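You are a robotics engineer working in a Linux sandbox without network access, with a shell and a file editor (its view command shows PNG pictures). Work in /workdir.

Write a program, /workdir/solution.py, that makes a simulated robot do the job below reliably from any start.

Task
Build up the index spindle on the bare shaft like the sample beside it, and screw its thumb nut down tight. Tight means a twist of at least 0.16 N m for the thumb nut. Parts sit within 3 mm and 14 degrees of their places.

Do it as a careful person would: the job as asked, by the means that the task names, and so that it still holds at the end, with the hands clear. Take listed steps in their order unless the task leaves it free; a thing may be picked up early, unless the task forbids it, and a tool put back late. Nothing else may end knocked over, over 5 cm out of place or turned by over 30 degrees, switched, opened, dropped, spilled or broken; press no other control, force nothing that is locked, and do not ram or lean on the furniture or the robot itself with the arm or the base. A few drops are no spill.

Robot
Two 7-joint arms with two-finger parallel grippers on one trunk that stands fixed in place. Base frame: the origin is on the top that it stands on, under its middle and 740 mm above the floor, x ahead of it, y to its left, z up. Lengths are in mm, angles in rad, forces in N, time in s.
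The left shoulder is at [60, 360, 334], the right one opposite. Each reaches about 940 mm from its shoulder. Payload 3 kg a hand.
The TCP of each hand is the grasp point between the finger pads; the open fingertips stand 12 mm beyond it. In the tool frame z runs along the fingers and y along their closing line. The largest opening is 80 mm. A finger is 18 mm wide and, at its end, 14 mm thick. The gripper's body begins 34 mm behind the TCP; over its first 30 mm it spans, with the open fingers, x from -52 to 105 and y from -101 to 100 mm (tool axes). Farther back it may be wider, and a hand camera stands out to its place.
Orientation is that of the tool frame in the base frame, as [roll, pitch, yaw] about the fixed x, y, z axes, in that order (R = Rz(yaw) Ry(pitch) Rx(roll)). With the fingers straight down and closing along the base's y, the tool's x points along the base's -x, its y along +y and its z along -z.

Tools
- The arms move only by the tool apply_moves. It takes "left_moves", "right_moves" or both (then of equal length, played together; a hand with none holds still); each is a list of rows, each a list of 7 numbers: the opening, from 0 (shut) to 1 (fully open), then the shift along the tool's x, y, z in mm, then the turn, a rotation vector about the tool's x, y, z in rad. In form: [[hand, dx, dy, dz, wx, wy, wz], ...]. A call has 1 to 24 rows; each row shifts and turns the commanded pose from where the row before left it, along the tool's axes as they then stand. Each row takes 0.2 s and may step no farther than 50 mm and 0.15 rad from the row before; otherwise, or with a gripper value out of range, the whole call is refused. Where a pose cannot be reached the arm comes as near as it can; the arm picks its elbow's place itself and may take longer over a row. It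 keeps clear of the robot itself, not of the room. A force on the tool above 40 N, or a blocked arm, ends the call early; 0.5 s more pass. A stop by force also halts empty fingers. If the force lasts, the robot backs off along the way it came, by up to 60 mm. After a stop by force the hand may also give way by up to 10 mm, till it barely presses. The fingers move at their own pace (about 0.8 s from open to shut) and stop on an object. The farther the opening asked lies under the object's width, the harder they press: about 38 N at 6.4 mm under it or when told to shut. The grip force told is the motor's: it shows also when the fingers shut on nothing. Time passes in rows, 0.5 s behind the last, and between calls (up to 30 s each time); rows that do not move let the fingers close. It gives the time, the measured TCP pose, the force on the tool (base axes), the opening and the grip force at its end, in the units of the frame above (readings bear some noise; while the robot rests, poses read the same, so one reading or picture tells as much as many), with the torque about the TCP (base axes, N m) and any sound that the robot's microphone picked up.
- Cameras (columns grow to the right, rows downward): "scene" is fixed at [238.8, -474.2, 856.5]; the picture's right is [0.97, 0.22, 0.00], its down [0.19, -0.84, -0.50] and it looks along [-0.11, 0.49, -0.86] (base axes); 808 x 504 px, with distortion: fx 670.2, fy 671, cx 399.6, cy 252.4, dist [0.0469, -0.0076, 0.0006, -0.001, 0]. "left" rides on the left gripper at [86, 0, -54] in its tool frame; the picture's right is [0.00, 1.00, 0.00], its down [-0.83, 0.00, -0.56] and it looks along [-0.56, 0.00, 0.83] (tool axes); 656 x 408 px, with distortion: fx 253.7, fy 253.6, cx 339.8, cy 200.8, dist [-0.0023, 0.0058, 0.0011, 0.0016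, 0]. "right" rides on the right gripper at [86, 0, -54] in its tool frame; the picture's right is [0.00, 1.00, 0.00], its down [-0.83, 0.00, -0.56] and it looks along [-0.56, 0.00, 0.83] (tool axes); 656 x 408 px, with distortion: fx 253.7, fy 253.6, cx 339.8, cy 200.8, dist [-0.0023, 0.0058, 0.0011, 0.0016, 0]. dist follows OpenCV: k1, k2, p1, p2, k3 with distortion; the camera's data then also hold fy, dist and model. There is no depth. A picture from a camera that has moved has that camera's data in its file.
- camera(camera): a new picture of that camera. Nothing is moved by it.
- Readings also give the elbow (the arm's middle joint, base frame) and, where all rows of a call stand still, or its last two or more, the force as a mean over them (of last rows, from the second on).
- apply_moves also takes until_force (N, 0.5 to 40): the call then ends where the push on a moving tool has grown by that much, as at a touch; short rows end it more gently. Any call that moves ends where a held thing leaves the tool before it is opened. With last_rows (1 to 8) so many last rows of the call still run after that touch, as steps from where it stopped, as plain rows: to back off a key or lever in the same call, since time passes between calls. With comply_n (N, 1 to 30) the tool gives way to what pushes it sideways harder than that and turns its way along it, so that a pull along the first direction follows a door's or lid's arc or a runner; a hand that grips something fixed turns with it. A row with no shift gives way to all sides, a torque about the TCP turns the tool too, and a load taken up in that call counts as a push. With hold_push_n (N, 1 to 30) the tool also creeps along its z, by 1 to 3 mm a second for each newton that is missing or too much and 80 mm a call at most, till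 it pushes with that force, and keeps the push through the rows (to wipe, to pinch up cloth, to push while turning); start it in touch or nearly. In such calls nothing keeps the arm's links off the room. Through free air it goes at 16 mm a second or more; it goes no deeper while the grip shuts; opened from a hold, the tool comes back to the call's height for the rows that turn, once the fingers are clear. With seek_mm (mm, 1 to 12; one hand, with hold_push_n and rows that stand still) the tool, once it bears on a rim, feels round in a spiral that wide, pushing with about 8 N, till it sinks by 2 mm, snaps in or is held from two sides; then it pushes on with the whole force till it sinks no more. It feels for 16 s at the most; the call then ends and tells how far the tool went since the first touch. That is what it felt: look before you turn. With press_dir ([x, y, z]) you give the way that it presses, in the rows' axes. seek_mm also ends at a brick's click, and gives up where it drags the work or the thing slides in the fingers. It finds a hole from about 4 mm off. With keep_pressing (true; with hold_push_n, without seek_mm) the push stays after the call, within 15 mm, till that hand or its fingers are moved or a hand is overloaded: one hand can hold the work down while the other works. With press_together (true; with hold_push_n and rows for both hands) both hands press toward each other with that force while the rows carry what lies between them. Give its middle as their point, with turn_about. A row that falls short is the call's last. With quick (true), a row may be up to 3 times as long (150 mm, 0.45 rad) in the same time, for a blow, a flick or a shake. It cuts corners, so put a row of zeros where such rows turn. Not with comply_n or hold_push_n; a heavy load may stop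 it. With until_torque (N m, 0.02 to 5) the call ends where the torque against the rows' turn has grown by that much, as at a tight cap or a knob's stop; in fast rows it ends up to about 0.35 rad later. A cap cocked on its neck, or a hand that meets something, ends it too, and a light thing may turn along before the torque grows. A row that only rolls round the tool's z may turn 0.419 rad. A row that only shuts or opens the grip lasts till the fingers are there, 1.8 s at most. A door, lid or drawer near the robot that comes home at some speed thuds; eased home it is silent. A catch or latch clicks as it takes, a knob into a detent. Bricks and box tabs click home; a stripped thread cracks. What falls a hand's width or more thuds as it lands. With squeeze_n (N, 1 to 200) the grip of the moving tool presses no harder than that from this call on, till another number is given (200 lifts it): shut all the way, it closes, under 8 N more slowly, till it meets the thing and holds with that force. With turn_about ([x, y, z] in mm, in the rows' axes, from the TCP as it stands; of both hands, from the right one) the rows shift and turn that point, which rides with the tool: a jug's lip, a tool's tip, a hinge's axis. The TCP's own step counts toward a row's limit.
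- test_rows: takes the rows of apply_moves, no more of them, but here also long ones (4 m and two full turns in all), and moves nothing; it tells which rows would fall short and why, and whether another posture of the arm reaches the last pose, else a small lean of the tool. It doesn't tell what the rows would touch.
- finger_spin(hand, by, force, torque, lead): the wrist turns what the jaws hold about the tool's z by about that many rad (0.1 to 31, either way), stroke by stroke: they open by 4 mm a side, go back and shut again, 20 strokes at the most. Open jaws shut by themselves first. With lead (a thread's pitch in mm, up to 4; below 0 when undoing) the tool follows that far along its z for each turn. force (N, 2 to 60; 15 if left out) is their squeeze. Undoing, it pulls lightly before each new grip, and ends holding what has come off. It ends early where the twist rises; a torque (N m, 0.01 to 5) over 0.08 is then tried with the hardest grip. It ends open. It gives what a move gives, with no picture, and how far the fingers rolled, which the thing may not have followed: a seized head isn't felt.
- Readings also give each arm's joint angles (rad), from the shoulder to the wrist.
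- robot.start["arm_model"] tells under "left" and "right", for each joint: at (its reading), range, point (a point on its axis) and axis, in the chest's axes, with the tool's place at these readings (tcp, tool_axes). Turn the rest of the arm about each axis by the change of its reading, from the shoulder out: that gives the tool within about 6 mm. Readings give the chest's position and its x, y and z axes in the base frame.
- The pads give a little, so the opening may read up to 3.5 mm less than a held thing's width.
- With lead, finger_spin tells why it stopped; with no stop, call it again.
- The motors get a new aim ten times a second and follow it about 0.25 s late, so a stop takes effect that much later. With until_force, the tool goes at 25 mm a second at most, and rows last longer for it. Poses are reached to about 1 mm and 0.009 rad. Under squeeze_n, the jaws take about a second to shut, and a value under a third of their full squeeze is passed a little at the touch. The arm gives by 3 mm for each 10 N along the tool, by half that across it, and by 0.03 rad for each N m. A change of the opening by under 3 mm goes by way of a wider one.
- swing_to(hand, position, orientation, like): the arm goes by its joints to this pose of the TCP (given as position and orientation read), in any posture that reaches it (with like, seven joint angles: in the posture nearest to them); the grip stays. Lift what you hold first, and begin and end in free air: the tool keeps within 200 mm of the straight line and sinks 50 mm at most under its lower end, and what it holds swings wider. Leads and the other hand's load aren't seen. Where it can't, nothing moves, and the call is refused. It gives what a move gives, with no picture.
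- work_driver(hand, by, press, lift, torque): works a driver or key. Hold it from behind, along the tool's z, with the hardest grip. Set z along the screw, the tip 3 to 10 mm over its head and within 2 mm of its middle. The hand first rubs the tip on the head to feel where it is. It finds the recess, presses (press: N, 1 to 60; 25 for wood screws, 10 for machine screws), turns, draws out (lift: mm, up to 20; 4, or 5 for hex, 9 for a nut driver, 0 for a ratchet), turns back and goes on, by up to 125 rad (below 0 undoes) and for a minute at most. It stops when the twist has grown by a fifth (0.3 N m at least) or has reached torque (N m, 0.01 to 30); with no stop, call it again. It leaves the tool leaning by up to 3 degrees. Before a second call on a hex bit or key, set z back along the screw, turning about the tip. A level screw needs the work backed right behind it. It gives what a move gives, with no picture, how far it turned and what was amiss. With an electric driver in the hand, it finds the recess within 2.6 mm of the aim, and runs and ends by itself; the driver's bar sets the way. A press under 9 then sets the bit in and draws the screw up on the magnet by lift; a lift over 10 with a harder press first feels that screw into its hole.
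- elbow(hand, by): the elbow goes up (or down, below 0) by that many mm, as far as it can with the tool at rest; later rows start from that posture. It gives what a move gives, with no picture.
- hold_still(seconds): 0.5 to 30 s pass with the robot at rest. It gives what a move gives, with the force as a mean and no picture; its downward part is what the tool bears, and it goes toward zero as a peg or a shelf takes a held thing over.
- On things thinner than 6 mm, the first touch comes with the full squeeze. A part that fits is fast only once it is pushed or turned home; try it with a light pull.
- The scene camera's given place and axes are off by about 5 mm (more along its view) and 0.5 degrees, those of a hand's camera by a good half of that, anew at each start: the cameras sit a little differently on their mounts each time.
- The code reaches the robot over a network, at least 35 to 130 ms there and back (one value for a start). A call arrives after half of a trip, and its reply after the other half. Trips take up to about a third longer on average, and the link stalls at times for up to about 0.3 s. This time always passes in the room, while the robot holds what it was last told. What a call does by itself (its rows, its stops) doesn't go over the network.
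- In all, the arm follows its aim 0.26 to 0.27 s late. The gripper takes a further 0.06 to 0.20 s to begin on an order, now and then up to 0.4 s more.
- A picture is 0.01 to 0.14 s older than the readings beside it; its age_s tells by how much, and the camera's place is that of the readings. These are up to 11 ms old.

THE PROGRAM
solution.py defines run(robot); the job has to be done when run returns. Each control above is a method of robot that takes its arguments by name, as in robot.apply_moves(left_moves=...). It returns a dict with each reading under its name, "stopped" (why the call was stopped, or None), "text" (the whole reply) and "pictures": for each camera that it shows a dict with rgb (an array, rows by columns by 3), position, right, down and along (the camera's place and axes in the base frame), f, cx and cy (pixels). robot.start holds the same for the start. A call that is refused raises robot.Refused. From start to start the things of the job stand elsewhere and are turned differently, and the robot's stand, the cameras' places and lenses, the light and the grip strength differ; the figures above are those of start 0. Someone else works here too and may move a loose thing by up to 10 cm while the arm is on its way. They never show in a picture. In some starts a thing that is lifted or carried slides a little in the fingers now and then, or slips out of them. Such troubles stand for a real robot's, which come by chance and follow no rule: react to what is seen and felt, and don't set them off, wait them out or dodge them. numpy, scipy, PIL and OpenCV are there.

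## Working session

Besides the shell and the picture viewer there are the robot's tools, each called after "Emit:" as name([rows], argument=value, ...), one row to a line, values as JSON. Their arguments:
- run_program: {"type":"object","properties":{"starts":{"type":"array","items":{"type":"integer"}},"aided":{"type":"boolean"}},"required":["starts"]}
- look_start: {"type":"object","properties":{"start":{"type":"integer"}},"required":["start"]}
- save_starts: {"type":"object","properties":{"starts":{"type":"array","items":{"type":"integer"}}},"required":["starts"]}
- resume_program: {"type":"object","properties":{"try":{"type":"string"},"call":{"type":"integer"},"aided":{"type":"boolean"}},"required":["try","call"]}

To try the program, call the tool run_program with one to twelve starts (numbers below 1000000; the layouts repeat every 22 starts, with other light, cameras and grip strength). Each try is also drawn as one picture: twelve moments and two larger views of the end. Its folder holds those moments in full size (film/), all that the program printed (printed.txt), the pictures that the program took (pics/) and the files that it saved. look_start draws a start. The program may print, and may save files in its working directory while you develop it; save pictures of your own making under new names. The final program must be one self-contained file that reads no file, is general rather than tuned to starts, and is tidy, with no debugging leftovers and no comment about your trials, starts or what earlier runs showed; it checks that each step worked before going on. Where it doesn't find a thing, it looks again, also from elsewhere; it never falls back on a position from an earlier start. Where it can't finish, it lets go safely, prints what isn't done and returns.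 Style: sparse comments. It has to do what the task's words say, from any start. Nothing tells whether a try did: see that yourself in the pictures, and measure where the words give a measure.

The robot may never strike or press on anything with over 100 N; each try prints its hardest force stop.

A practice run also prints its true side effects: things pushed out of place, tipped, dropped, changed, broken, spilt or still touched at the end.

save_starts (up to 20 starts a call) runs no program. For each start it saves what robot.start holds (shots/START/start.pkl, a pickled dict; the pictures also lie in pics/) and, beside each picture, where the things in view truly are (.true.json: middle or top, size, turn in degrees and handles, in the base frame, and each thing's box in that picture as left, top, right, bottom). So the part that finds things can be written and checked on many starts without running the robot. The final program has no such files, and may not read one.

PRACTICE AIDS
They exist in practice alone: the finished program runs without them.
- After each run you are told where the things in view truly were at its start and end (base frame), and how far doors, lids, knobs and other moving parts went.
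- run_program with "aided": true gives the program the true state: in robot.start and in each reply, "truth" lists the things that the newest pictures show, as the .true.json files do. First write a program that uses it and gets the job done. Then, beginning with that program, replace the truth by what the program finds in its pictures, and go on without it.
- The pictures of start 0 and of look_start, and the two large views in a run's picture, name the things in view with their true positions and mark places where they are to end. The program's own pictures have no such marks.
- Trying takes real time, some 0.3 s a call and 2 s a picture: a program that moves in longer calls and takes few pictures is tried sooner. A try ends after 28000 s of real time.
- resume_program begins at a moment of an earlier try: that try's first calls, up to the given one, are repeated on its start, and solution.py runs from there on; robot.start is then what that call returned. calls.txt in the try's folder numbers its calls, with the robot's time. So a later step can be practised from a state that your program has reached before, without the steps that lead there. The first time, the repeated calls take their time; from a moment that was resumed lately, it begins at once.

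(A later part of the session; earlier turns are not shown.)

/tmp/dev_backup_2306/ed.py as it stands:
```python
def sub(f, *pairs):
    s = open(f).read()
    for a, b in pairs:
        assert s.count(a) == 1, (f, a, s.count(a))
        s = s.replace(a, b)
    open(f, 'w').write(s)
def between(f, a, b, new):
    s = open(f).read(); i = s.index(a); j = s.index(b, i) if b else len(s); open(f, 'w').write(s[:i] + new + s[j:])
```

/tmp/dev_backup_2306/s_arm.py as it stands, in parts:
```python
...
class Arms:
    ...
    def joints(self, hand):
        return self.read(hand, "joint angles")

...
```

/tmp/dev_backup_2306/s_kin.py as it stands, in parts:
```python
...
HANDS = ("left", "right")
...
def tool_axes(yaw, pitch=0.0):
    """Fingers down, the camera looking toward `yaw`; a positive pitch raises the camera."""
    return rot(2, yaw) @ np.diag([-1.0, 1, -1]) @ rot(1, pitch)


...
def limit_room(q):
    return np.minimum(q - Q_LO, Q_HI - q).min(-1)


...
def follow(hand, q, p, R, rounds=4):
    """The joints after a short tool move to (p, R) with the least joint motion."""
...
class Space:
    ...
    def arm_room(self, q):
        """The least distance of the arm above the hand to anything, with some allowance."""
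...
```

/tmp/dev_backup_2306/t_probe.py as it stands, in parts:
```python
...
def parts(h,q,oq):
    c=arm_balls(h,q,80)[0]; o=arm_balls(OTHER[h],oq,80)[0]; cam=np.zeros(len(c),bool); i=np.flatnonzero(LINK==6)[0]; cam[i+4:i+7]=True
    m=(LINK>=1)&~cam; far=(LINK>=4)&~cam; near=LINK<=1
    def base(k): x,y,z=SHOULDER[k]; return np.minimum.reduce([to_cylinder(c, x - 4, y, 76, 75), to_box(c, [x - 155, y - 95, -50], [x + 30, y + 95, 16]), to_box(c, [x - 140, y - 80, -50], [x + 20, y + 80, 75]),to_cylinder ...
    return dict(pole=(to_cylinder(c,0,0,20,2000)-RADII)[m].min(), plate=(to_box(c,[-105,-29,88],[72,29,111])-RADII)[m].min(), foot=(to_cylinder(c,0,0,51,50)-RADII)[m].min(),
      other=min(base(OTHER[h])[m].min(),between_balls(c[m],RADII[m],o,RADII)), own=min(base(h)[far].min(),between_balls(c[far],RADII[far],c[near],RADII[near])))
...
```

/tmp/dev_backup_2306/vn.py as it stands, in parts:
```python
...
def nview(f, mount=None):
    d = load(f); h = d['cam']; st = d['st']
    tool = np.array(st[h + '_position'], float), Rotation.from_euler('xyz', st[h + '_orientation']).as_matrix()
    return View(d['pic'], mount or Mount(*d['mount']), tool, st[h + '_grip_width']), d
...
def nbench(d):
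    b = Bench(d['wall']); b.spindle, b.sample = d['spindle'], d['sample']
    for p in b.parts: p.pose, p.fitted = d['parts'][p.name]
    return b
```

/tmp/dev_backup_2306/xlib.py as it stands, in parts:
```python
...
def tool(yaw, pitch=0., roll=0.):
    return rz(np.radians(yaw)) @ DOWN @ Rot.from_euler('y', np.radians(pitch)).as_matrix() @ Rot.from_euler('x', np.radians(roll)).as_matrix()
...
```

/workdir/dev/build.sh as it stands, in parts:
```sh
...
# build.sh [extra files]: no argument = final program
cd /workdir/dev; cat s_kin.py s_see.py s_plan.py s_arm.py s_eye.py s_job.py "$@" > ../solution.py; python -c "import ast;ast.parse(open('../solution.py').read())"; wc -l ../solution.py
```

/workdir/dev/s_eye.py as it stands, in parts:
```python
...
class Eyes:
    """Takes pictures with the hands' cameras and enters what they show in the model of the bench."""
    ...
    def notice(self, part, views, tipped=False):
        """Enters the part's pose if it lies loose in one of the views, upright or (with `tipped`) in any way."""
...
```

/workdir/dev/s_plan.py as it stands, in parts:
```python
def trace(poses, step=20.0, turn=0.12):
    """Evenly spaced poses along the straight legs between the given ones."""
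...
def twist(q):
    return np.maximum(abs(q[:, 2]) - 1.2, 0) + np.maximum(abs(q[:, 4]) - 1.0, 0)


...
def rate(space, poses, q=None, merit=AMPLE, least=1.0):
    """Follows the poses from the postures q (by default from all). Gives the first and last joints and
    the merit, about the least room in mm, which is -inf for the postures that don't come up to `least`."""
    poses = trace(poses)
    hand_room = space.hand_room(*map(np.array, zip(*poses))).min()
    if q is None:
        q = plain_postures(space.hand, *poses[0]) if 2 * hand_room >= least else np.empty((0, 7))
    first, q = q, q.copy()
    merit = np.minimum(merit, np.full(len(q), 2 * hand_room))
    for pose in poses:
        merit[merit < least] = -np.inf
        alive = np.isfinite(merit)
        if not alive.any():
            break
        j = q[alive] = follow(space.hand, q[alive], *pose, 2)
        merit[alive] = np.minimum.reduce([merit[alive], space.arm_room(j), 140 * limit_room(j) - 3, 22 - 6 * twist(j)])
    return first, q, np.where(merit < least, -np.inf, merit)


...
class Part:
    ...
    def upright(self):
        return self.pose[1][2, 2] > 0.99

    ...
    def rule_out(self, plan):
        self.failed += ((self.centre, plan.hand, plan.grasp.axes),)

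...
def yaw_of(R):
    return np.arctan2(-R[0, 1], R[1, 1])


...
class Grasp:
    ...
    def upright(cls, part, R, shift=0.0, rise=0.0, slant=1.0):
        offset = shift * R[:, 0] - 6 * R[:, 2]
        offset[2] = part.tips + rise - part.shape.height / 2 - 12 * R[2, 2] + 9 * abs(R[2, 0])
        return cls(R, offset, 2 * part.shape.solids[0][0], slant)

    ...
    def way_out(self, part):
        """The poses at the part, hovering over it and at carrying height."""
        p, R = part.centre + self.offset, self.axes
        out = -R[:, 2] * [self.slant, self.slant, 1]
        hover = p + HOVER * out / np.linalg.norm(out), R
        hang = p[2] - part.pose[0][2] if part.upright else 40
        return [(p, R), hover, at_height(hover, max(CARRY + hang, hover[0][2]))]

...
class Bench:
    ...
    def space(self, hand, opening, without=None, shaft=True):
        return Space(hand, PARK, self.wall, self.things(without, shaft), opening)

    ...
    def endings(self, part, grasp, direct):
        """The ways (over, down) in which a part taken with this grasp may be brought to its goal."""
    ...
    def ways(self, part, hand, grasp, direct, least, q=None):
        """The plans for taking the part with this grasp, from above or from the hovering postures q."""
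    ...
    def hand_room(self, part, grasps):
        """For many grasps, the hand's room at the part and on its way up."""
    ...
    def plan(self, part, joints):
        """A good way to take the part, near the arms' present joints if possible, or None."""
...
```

```bash
cd /workdir/dev; cat > t_h2.py <<'E'
from vn import *
v, d = nview('../runs/028_start12/p018*'); b = nbench(d); part = b.parts[0]; Eyes(None, b).notice(part, [v], True)
J = {h: np.array(d['st'][h + '_joint angles']) for h in HANDS}
for k in range(3):
    p = b.plan(part, J); print(p.hand, p.merit, p.joints, yaw_of(p.grasp.axes), yaw_of(p.over[1]), p.over[0], p.down[0])
    g = p.grasp; sp = b.space(p.hand, g.opening, part); at, hover, up = g.way_out(part)
    q = rate(sp, [up, hover], p.joints[None])[1]; print(' hover', q, [w.merit for w in b.ways(part, p.hand, g, True, 1, q)])
    v, d = nview('../runs/028_start12/p0%d*' % (19 + k)); q = np.array(d['st']['right_joint angles'])[None]; print(' real', q, yaw_of(v.tool[1]))
    g = Grasp.upright(part, tool_axes(yaw_of(v.tool[1]))); at, hover, up = g.way_out(part); over, down = b.endings(part, g, True)[0]
    q = rate(sp, [hover, at, hover, up], q)[1]
    for pose in trace([up, over])[::3]:
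        for _ in range(2): q = follow('right', q, *pose)
        print('   ', q, sp.arm_room(q), limit_room(q), sp.hand_room(*pose))
    part.rule_out(p); J = {h: np.array(d['st'][h + '_joint angles']) for h in HANDS}
E
OMP_NUM_THREADS=1 python t_h2.py
```

```text
right 18.620869978083174 [-0.22 -0.26  1.13  2.78  0.48  0.52  0.3 ] 0.17453292519943295 2.615456491328496 [154.96  -0.03 145.  ] [154.96  -0.03  83.  ]
 hover [[-0.54  0.47  1.12  2.69 -1.09  0.48  1.4 ]] [np.float64(18.62111225717168)]
 real [[-0.15  0.25  0.8   2.75 -0.69  0.28  1.12]] 0.17460183895542972
    [[-0.38 -0.37  1.31  2.76  0.68  0.59  0.15]] [68.05] [0.27] 70.99572557495708
    [[-0.24 -0.35  1.25  2.79  0.65  0.57 -0.1 ]] [86.14] [0.25] 85.7489606690068
    [[-0.11 -0.34  1.19  2.8   0.62  0.56 -0.36]] [68.34] [0.23] 74.11735925668575
    [[ 0.01 -0.32  1.14  2.81  0.59  0.55 -0.61]] [51.48] [0.22] 65.34536031093616
    [[ 0.12 -0.31  1.1   2.82  0.56  0.54 -0.87]] [32.63] [0.22] 45.191560524141515
    [[ 0.21 -0.29  1.07  2.82  0.52  0.53 -1.12]] [11.55] [0.22] 34.073980235557364
    [[ 0.3  -0.27  1.04  2.81  0.48  0.52 -1.36]] [-8.69] [0.23] 31.140716099189568
    [[ 0.38 -0.24  1.03  2.8   0.43  0.51 -1.6 ]] [-26.34] [0.24] 32.67073493085806
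right 17.20631520802043 [-0.18 -0.24  1.08  2.79  0.44  0.51 -0.03] 0.5235987755982988 2.964522341727362 [154.96  -0.03 145.  ] [154.96  -0.03  83.  ]
 hover [[-0.33  0.31  0.95  2.73 -0.85  0.34  0.89]] [np.float64(17.20585558657915)]
 real [[-0.16  0.25  0.81  2.74 -0.69  0.29  0.78]] 0.5256038390061339
    [[-0.35 -0.35  1.29  2.77  0.64  0.57 -0.17]] [68.05] [0.27] 62.003576895746846
    [[-0.21 -0.33  1.22  2.79  0.62  0.56 -0.43]] [88.6] [0.25] 63.04610256533175
    [[-0.09 -0.32  1.16  2.81  0.59  0.55 -0.69]] [70.79] [0.23] 73.6842947367999
    [[ 0.03 -0.31  1.11  2.82  0.57  0.54 -0.95]] [52.88] [0.22] 68.76155707301774
    [[ 0.14 -0.3   1.08  2.82  0.54  0.53 -1.2 ]] [34.21] [0.22] 53.39541151328406
    [[ 0.23 -0.28  1.04  2.82  0.5   0.52 -1.45]] [12.33] [0.22] 43.671517990524485
    [[ 0.32 -0.26  1.02  2.81  0.46  0.51 -1.7 ]] [-7.72] [0.22] 37.40117434896186
    [[ 0.4  -0.23  1.    2.8   0.41  0.5  -1.94]] [-25.21] [0.24] 32.67073493085806
right 17.689724413230962 [-0.19 -0.24  1.09  2.78  0.45  0.51 -0.38] 0.8726646259971648 -2.9695971150533587 [154.96  -0.03 145.  ] [154.96  -0.03  83.  ]
 hover [[-0.38  0.34  0.99  2.72 -0.9   0.36  0.58]] [np.float64(17.689717899783325)]
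 real [[-0.17  0.25  0.82  2.74 -0.68  0.29  0.42]] 0.8725926535897931
    [[-0.36 -0.35  1.29  2.77  0.65  0.58 -0.53]] [68.05] [0.27] 39.56475646164432
    [[-0.22 -0.34  1.22  2.79  0.62  0.56 -0.78]] [88.04] [0.25] 50.25305709139019
    [[-0.09 -0.33  1.17  2.81  0.6   0.55 -1.04]] [70.24] [0.23] 70.68907382985941
    [[ 0.03 -0.31  1.12  2.82  0.57  0.54 -1.3 ]] [52.56] [0.22] 76.68089168071482
    [[ 0.13 -0.3   1.08  2.82  0.54  0.53 -1.55]] [33.85] [0.22] 63.88829394686984
    [[ 0.23 -0.28  1.05  2.82  0.51  0.52 -1.8 ]] [12.15] [0.22] 53.42702601128197
    [[ 0.32 -0.26  1.03  2.81  0.46  0.51 -2.05]] [-7.94] [0.23] 32.36661709632848
    [[ 0.39 -0.23  1.01  2.8   0.41  0.5  -2.29]] [-25.46] [0.24] 32.67073493085806
```

```bash
cd /workdir; for s in 11 13 16; do echo == $s; grep -v "w40 pitch\|t180.*T180$" runs/028_start$s/printed.txt | cut -c1-130; done; echo; sed -n '/^14[01][0-9].*FITTED\|FITTED flag/,$p' runs/028_start13/trace.txt | grep "plan\|set down\|carry" | head -30 | cut -c1-170
```

```text
== 11
48 survey [154.9  -0.1] 179.9 [255.  260.1] 448.0 pdsft missing []
122  RULED OUT pulley approach 1430 None
130  FIND pulley 1 views [ 164.4 -246.8    0. ] t0 y123 err [-0.6  0.2  0. ] y1 T0
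171  set down pulley [ 285.6 -116.1   19.2] t89 y-173 err [  1.6 -10.1   0.2] y91 T90
171 SABOTAGED pulley side [ 285.6 -116.1   19.2] t89 y-173 err [  1.6 -10.1   0.2] y91 T90
171  plan pulley left m8 w38 pitch -0.05 -> 1.03 left 0.50 z [281.4 140.   25.1]
223  set down pulley [282.9 144.5   0. ] t0 y-30 err [-0.1  0.5  0. ] y-0 T0
311  plan disc right m4 w55 pitch -0.55 -> 1.42 left 1.17 z [ 321.7 -140.    48.7]
373  RULED OUT disc approach 1437 None
373  plan disc right m6 w55 pitch -0.56 -> 1.42 left 1.16 z [ 321.7 -140.    48.7]
430  set down disc [ 305.8 -148.     0. ] t0 y82 err [-0.2 -0.   0. ] y-0 T0
474  thread disc True tries 2
497  moved flag [152.2 208.   -0. ] [145.7 221.4  -0. ] t0 y159 err [-7.2 14.1 -0. ] y-125 T0
544  moved flag [145.7 221.4  -0. ] [151.7 209.   -0. ] t0 y-56 err [-1.3  1.8 -0. ] y20 T0
688  set down spacer [337.3  37.1  11.1] t90 y-106 err [ 7.3 -2.9  0.1] y-0 T90
688 SABOTAGED spacer side [337.3  37.1  11.1] t90 y-106 err [ 7.3 -2.9  0.1] y-0 T90
688  plan spacer left m7 w22 pitch -0.08 -> 0.99 left 0.50 z [301.4   0.   21.5]
732  set down spacer [301.6   1.2  -0. ] t0 y-3 err [ 0.6  0.2 -0. ] y0 T0
1164  RULED OUT flag approach 1437 None
Stopped: the flag didn't get onto the shaft.
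Not done: the flag isn't on the shaft, the thumb nut isn't on the shaft, the thumb nut isn't tight.
== 13
49 survey [154.9   0. ] 180.1 [254.3 260.2] 446.0 pdsft missing []
120  RULED OUT pulley approach 1430 None
129  FIND pulley 1 views [  51.7 -195.2    0. ] t0 y-171 err [-0.3 -0.2  0. ] y3 T0
147  RULED OUT pulley approach 1430 None
157  FIND pulley 1 views [  51.9 -195.2    0. ] t0 y-177 err [-0.1 -0.2  0. ] y-3 T0
206  set down pulley [332.5 427.    5.2] t16 y-111 err [ 40.5 397.    5.2] y13 T0
248  RULED OUT pulley approach 1430 None
248 SABOTAGED pulley side None true [292.  30.   0.] t0
264  FIND pulley 2 views [291.4  30.3   0. ] t0 y-123 err [-0.6  0.3  0. ] y1 T0
375  set down disc [265.2  30.5   8.2] t17 y52 err [ 0.2  1.5 -5.8] y-1 T17
428  plan disc left m6 w55 pitch -0.57 -> 1.42 left 1.15 z [ 300.5 -100.    48.7]
460  RULED OUT disc approach 1437 None
460  plan disc right m6 w55 pitch -0.55 -> 1.42 left 1.17 z [ 300.5 -100.    48.7]
545  set down disc [304.  -90.1   0. ] t0 y-121 err [-0.  -0.1  0. ] y1 T0
716  set down spacer [ 292.5 -105.8   11. ] t89 y24 err [-2.5  6.2  0. ] y-0 T90
716 SABOTAGED spacer side [ 292.5 -105.8   11. ] t89 y24 err [-2.5  6.2  0. ] y-0 T90
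716  plan spacer left m7 w22 pitch -0.07 -> 0.99 left 0.50 z [320.6 -40.   21.5]
772  set down spacer [297.8 -61.6  -0. ] t0 y-151 err [-0.2  0.4 -0. ] y-0 T0
1320  TRAVEL FAILED left [0.75, 1.31, 1.26, 0.85, -1.18, 2.03, -3.07] [0.78, 1.32, 1.21, 0.79, -1.15, 2.02, -3.17]
1320  RULED OUT flag approach 1424 stopped in row 1 (left hand): the arm was blocked (arm near the other arm); the commanded pose 
1364  set down flag [318.6 -56.9  11.9] t89 y-0 err [ 5.6 -6.9 -5.1] y-91 T90
1364  plan flag left m6 w24 pitch -0.06 -> 0.99 left 0.50 z [300.4 -60.   21.2]
1402  set down flag [300.2 -61.4   0. ] t0 y49 err [-0.1 -0.4  0. ] y-0 T0
1668 SABOTAGED thumb nut flip [325.6  -5.7   0. ] t0 y-77 err [-0.4  0.3  0. ] y-0 T0
1856  spin left True 16 strokes -0.01
1882  twists True [0.05, -0.01, 0.04, 0.18, 0.15, 0.24, 0.21, 0.28] grip 44.5
1887 TIGHT [153.6   1.9  97.4] t0 y178 err [-0.4 -0.1 -0.6] y-0 T0
The spindle is built and its thumb nut is tight.
== 16
53 survey [154.8  -0.2] 179.9 [255.  259.2] 444.0 pdsft missing []
135  RULED OUT pulley approach 1430 None
142  FIND pulley 1 views [ 179.9 -204.6    0. ] t0 y70 err [-0.1 -0.6  0. ] y-0 T0
191  set down pulley [288.8   1.6  19.1] t90 y-9 err [ -1.2 -10.4   1.1] y-89 T90
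191 SABOTAGED pulley side [288.8   1.6  19.1] t90 y-9 err [ -1.2 -10.4   1.1] y-89 T90
191  plan pulley left m6 w38 pitch -0.02 -> 1.05 left 0.50 z [299.5   0.   25. ]
232  set down pulley [299.4  11.7   0. ] t0 y-28 err [  0.4  -0.3 -10. ] y-179 T180
325  set down disc [171.8 417.3   7.4] t16 y77 err [-149.2  353.3    7.4] y-25 T0
344  FIND disc 1 views [320.4  64.1  -0. ] t0 y102 err [-0.6  0.1 -0. ] y0 T0
398  plan disc left m6 w55 pitch -0.56 -> 1.42 left 1.16 z [299.4   0.   48.7]
457  set down disc [311.1  20.4   0. ] t0 y-163 err [ 1.1 -0.6  0. ] y0 T0
594  RULED OUT spacer approach 1437 None
648  set down spacer [335.4  51.3  11. ] t90 y128 err [ 5.4  4.3 -0. ] y-0 T90
648 SABOTAGED spacer side [335.4  51.3  11. ] t90 y128 err [ 5.4  4.3 -0. ] y-0 T90
648  plan spacer left m6 w22 pitch -0.07 -> 1.01 left 0.50 z [299.4   0.   22.2]
695  moved spacer [335.4  51.3  11. ] [324.9  42.8  11. ] t90 y128 err [-5.1 -4.2 -0. ] y-0 T90
721  set down spacer [301.    3.3   0. ] t0 y-166 err [ 0.   0.3 -7. ] y-0 T180
840  set down flag [314.4 -32.   15.8] t169 y98 err [-1.6  8.   8.8] y-180 T180
840 SABOTAGED flag flip [314.4 -32.   15.8] t169 y98 err [-1.6  8.   8.8] y-180 T180
840  plan flag left m10 w48 pitch -0.44 -> 0.99 left 0.00 z [298.7   0.   23.2]
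894  RULED OUT flag approach 1437 None
923  RULED OUT flag approach 1437 None
Stopped: the flag didn't get onto the shaft.
Not done: the flag isn't on the shaft, the thumb nut isn't on the shaft, the thumb nut isn't tight.

1518.0    carry True {'until_force': 10} [282.6   1.4  36.5] short [ 2.1  1.4 -1.5] F [-0.5 -1.2  0. ] [-0.03, 0.01, 0.03]
1520.6    carry True {'until_force': 4} [278.1   1.1  24.3] short [-2.4  1.1 -0.2] F [-0.7 -0.1 -0.8] [0.0, 0.01, 0.01]
1524.6  set down thumb nut [278.   41.3   0. ] t0 y-164 err [-0.   0.3  0. ] y-0 T0
1565.2    carry True {'until_force': 10} [281.7   1.2  37.2] short [ 1.2  1.2 -0.8] F [-0.2  0.   0. ] [-0.02, 0.02, 0.01]
1567.7    carry True {'until_force': 4} [278.5  -0.1  24.8] short [-2.  -0.1  0.3] F [ 0.   0.2 -0.5] [-0.01, -0.01, 0.03]
1571.5  set down thumb nut [270.8  37.    0. ] t0 y-135 err [-0.2 -0.   0. ] y-0 T0
1613.2    carry True {'until_force': 10} [280.8  -0.5  37.3] short [ 0.3 -0.5 -0.6] F [ 1.3 -0.6 -0.2] [-0.02, 0.01, 0.04]
1615.8    carry True {'until_force': 4} [281.2   0.7  24.8] short [0.7 0.7 0.4] F [-0.5  0.  -0.5] [-0.06, 0.0, 0.01]
1619.6  set down thumb nut [273.5  37.5   0. ] t0 y139 err [ 0.5 -0.5  0. ] y0 T0
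1661.3    carry True {'until_force': 10} [321.1 -41.1  37.6] short [ 0.6 -1.1 -0.5] F [-0.4  0.  -0.2] [-0.04, 0.01, -0.01]
1664.1    carry True {'until_force': 4} [320.4 -38.1  24.5] short [-0.1  1.9 -0.1] F [ 0.2 -0.5 -0.6] [0.02, 0.0, -0.01]
1667.9  set down thumb nut [325.6  -5.7   0. ] t0 y-77 err [-0.4  0.3  0. ] y-0 T0
1667.9 plan thumb nut [325.6  -5.7   0. ] t0 y-77 err [-0.4  0.3  0. ] y-0 T0 left m20 p0.00 direct 0s
1699.0    carry False {'until_force': 8} [155.8   0.2 119.8] short [0.7 0.2 0.8] F [3.1 3.7 3. ] [-0.04, 0.01, -0.01]
```

```bash
cd /workdir/dev; python - <<'E'
from ed import *
sub('s_plan.py', ("""        j = q[alive] = follow(space.hand, q[alive], *pose, 2)
        merit[alive] = np.minimum.reduce([merit[alive], space.arm_room(j), 140 * limit_room(j) - 3, 22 - 6 * twist(j)])
""", """        j = follow(space.hand, q[alive], *pose, 2)
        pace, q[alive] = abs(j - q[alive]).max(1), j
        merit[alive] = np.minimum.reduce([merit[alive], space.arm_room(j), 140 * limit_room(j) - 3, 22 - 6 * twist(j), 30 - 60 * pace])
"""))
E
for s in 11 13 16; do grep "RULED OUT.*1437" ../runs/028_start$s/printed.txt | while read t r; do grep "^$t\.\|^$((t-1))\.[5-9]" ../runs/028_start$s/trace.txt | grep look | sed "s/^/$s /"; done; done
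cat > t_h2.py <<'E'
from vn import *
for s, n in [tuple(map(int, a.split(':'))) for a in sys.argv[1:]]:
    v, d = nview('../runs/028_start%d/p%03d*' % (s, n)); b = nbench(d); part = next(p for p in b.parts if p.name.endswith(d['part'])); h = d['cam']; q = np.array(d['st'][h + '_joint angles'])
    before = part.pose; Eyes(None, b).notice(part, [v], True)
    R = v.tool[1]; g = Grasp(R, v.tool[0] + 50 * R[:, 2] - before[0] - before[1][:, 2] * part.shape.height / 2, d['st'][h + '_grip_width'] - 16)
    sp = b.space(h, g.opening, part); at, hover, up = g.way_out(part)
    print(s, n, part.name, h, q, 'pitch %.2f' % g.pitch, 'moved', part.pose[0] - before[0], 'hand', [sp.hand_room(*x).round(1) for x in (at, hover, up)], rate(sp, [hover, at, hover, up], q[None], least=-50)[1:], [round(p.merit) for p in b.ways(part, h, g, False, -30, q[None])])
    j = q[None]
    for pose in trace([hover, at, hover, up]): j = follow(h, j, *pose); print('    ', j, sp.arm_room(j), limit_room(j))
E
```

```text
11 372.6 look 26 approach right [305.4  82.8  60.6]
11 1164.2 look 59 approach left [320.8 140.5  63.3]
13 459.8 look 31 approach left [289.  -39.5  60.8]
16 594.0 look 37 approach right [323.    2.4  61.8]
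16 893.8 look 48 approach left [319.1 -63.3  63.5]
16 923.2 look 49 approach left [289.4 -18.1  61.6]
```

```bash
cd /workdir/dev; OMP_NUM_THREADS=1 python t_h2.py 11:26 11:59 13:31 16:37 16:48 16:49 | awk '!/^     /{print; n=0; next} {n++; if (n%3==1) print}'
```

```text
11 26 disc right [ 0.12  0.61  0.82  2.37 -2.15  0.46  2.  ] pitch -0.55 moved [-0.16 -0.44  0.  ] hand [np.float64(5.6), np.float64(34.8), np.float64(70.6)] (array([[ 0.02,  0.22,  0.91,  2.47, -1.67,  0.21,  1.69]]), array([8.28])) [-23, 0]
     [[ 0.12  0.61  0.82  2.37 -2.15  0.46  2.  ]] [48.09] [0.08]
     [[ 0.17  0.78  0.75  2.25 -2.22  0.51  1.98]] [17.64] [0.09]
     [[ 0.11  0.61  0.82  2.37 -2.15  0.46  2.  ]] [47.86] [0.08]
     [[ 0.07  0.43  0.87  2.42 -1.96  0.35  1.89]] [80.43] [0.19]
     [[ 0.02  0.22  0.91  2.47 -1.67  0.21  1.69]] [86.73] [0.39]
11 59 flag left [-0.88 -0.54  1.98  2.84  0.23  0.27  1.73] pitch -0.47 moved [-0.79 -0.94 -0.  ] hand [np.float64(10.5), np.float64(38.6), np.float64(55.3)] (array([[-0.22, -0.61,  1.27,  2.87,  0.22,  0.61,  1.62]]), array([15.48])) [-12, -3]
     [[-0.88 -0.54  1.98  2.84  0.23  0.27  1.74]] [36.67] [0.2]
     [[-1.22 -0.62  2.29  2.8   0.26  0.1   1.71]] [21.16] [0.23]
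     [[-0.88 -0.54  1.98  2.84  0.23  0.27  1.74]] [36.57] [0.2]
     [[-0.51 -0.52  1.58  2.87  0.2   0.43  1.7 ]] [56.51] [0.17]
     [[-0.22 -0.61  1.27  2.87  0.22  0.61  1.62]] [60.69] [0.17]
13 31 disc left [-0.16  0.7   0.89  2.63 -0.37 -0.09 -1.02] pitch -0.57 moved [-0.04  0.49  0.  ] hand [np.float64(4.3), np.float64(39.3), np.float64(43.2)] (array([[-0.66,  0.6 ,  1.44,  2.7 , -0.36,  0.17, -0.93]]), array([8.56])) [-12]
     [[-0.16  0.7   0.89  2.64 -0.37 -0.09 -1.03]] [24.04] [0.4]
     [[ 0.07  0.79  0.72  2.55 -0.34 -0.19 -1.03]] [13.47] [0.39]
     [[-0.16  0.7   0.89  2.64 -0.38 -0.09 -1.02]] [23.93] [0.4]
     [[-0.4   0.63  1.14  2.68 -0.37  0.03 -0.97]] [44.21] [0.36]
     [[-0.66  0.6   1.44  2.7  -0.36  0.17 -0.93]] [48.77] [0.34]
16 37 spacer right [ 2.2   0.65 -1.01  2.6  -0.14  0.16  1.74] pitch -0.56 moved [-0.31  0.09 -0.  ] hand [np.float64(5.4), np.float64(25.1), np.float64(56.3)] (array([[ 2.56,  0.49, -1.42,  2.65, -0.21,  0.36,  1.68]]), array([-12.61])) [-14]
     [[ 2.2   0.65 -1.01  2.6  -0.14  0.16  1.74]] [-12.45] [0.34]
     [[ 2.01  0.77 -0.87  2.55 -0.13  0.05  1.73]] [-3.73] [0.34]
     [[ 2.2   0.65 -1.01  2.6  -0.14  0.16  1.74]] [-12.61] [0.34]
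     [[ 2.4   0.55 -1.24  2.64 -0.18  0.28  1.7 ]] [11.49] [0.37]
16 48 flag left [ 0.31  0.7   0.78  2.04 -0.69  1.15 -3.06] pitch -0.44 moved [-0.02 -1.54 -2.05] hand [np.float64(16.2), np.float64(18.0), np.float64(18.0)] (array([[ 0.2 ,  0.49,  0.93,  2.05, -0.52,  1.29, -3.17]]), array([20.])) [-24, 6]
     [[ 0.32  0.7   0.78  2.04 -0.7   1.15 -3.06]] [40.92] [0.59]
     [[ 0.33  0.76  0.72  2.08 -0.77  1.06 -3.02]] [29.06] [0.63]
     [[ 0.32  0.7   0.78  2.04 -0.69  1.15 -3.06]] [40.96] [0.59]
     [[ 0.26  0.6   0.86  2.06 -0.61  1.21 -3.11]] [52.54] [0.54]
     [[ 0.2   0.49  0.93  2.05 -0.52  1.29 -3.17]] [53.01] [0.48]
16 49 flag left [-0.24  0.65  1.04  2.56 -2.23  0.53  1.91] pitch -0.52 moved [-0.05  1.71 -0.  ] hand [np.float64(9.2), np.float64(33.4), np.float64(84.5)] (array([[-0.56,  0.06,  1.39,  2.62, -1.79,  0.05,  1.76]]), array([-3.02])) [-21, -16, -3]
     [[-0.24  0.65  1.04  2.56 -2.24  0.53  1.91]] [31.5] [0.17]
     [[-0.14  0.82  0.92  2.45 -2.32  0.6   1.89]] [-3.02] [0.18]
     [[-0.24  0.65  1.04  2.56 -2.24  0.53  1.91]] [31.51] [0.17]
     [[-0.36  0.44  1.19  2.6  -2.06  0.37  1.85]] [79.65] [0.23]
     [[-0.57  0.06  1.39  2.62 -1.79  0.04  1.76]] [83.89] [0.32]
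```

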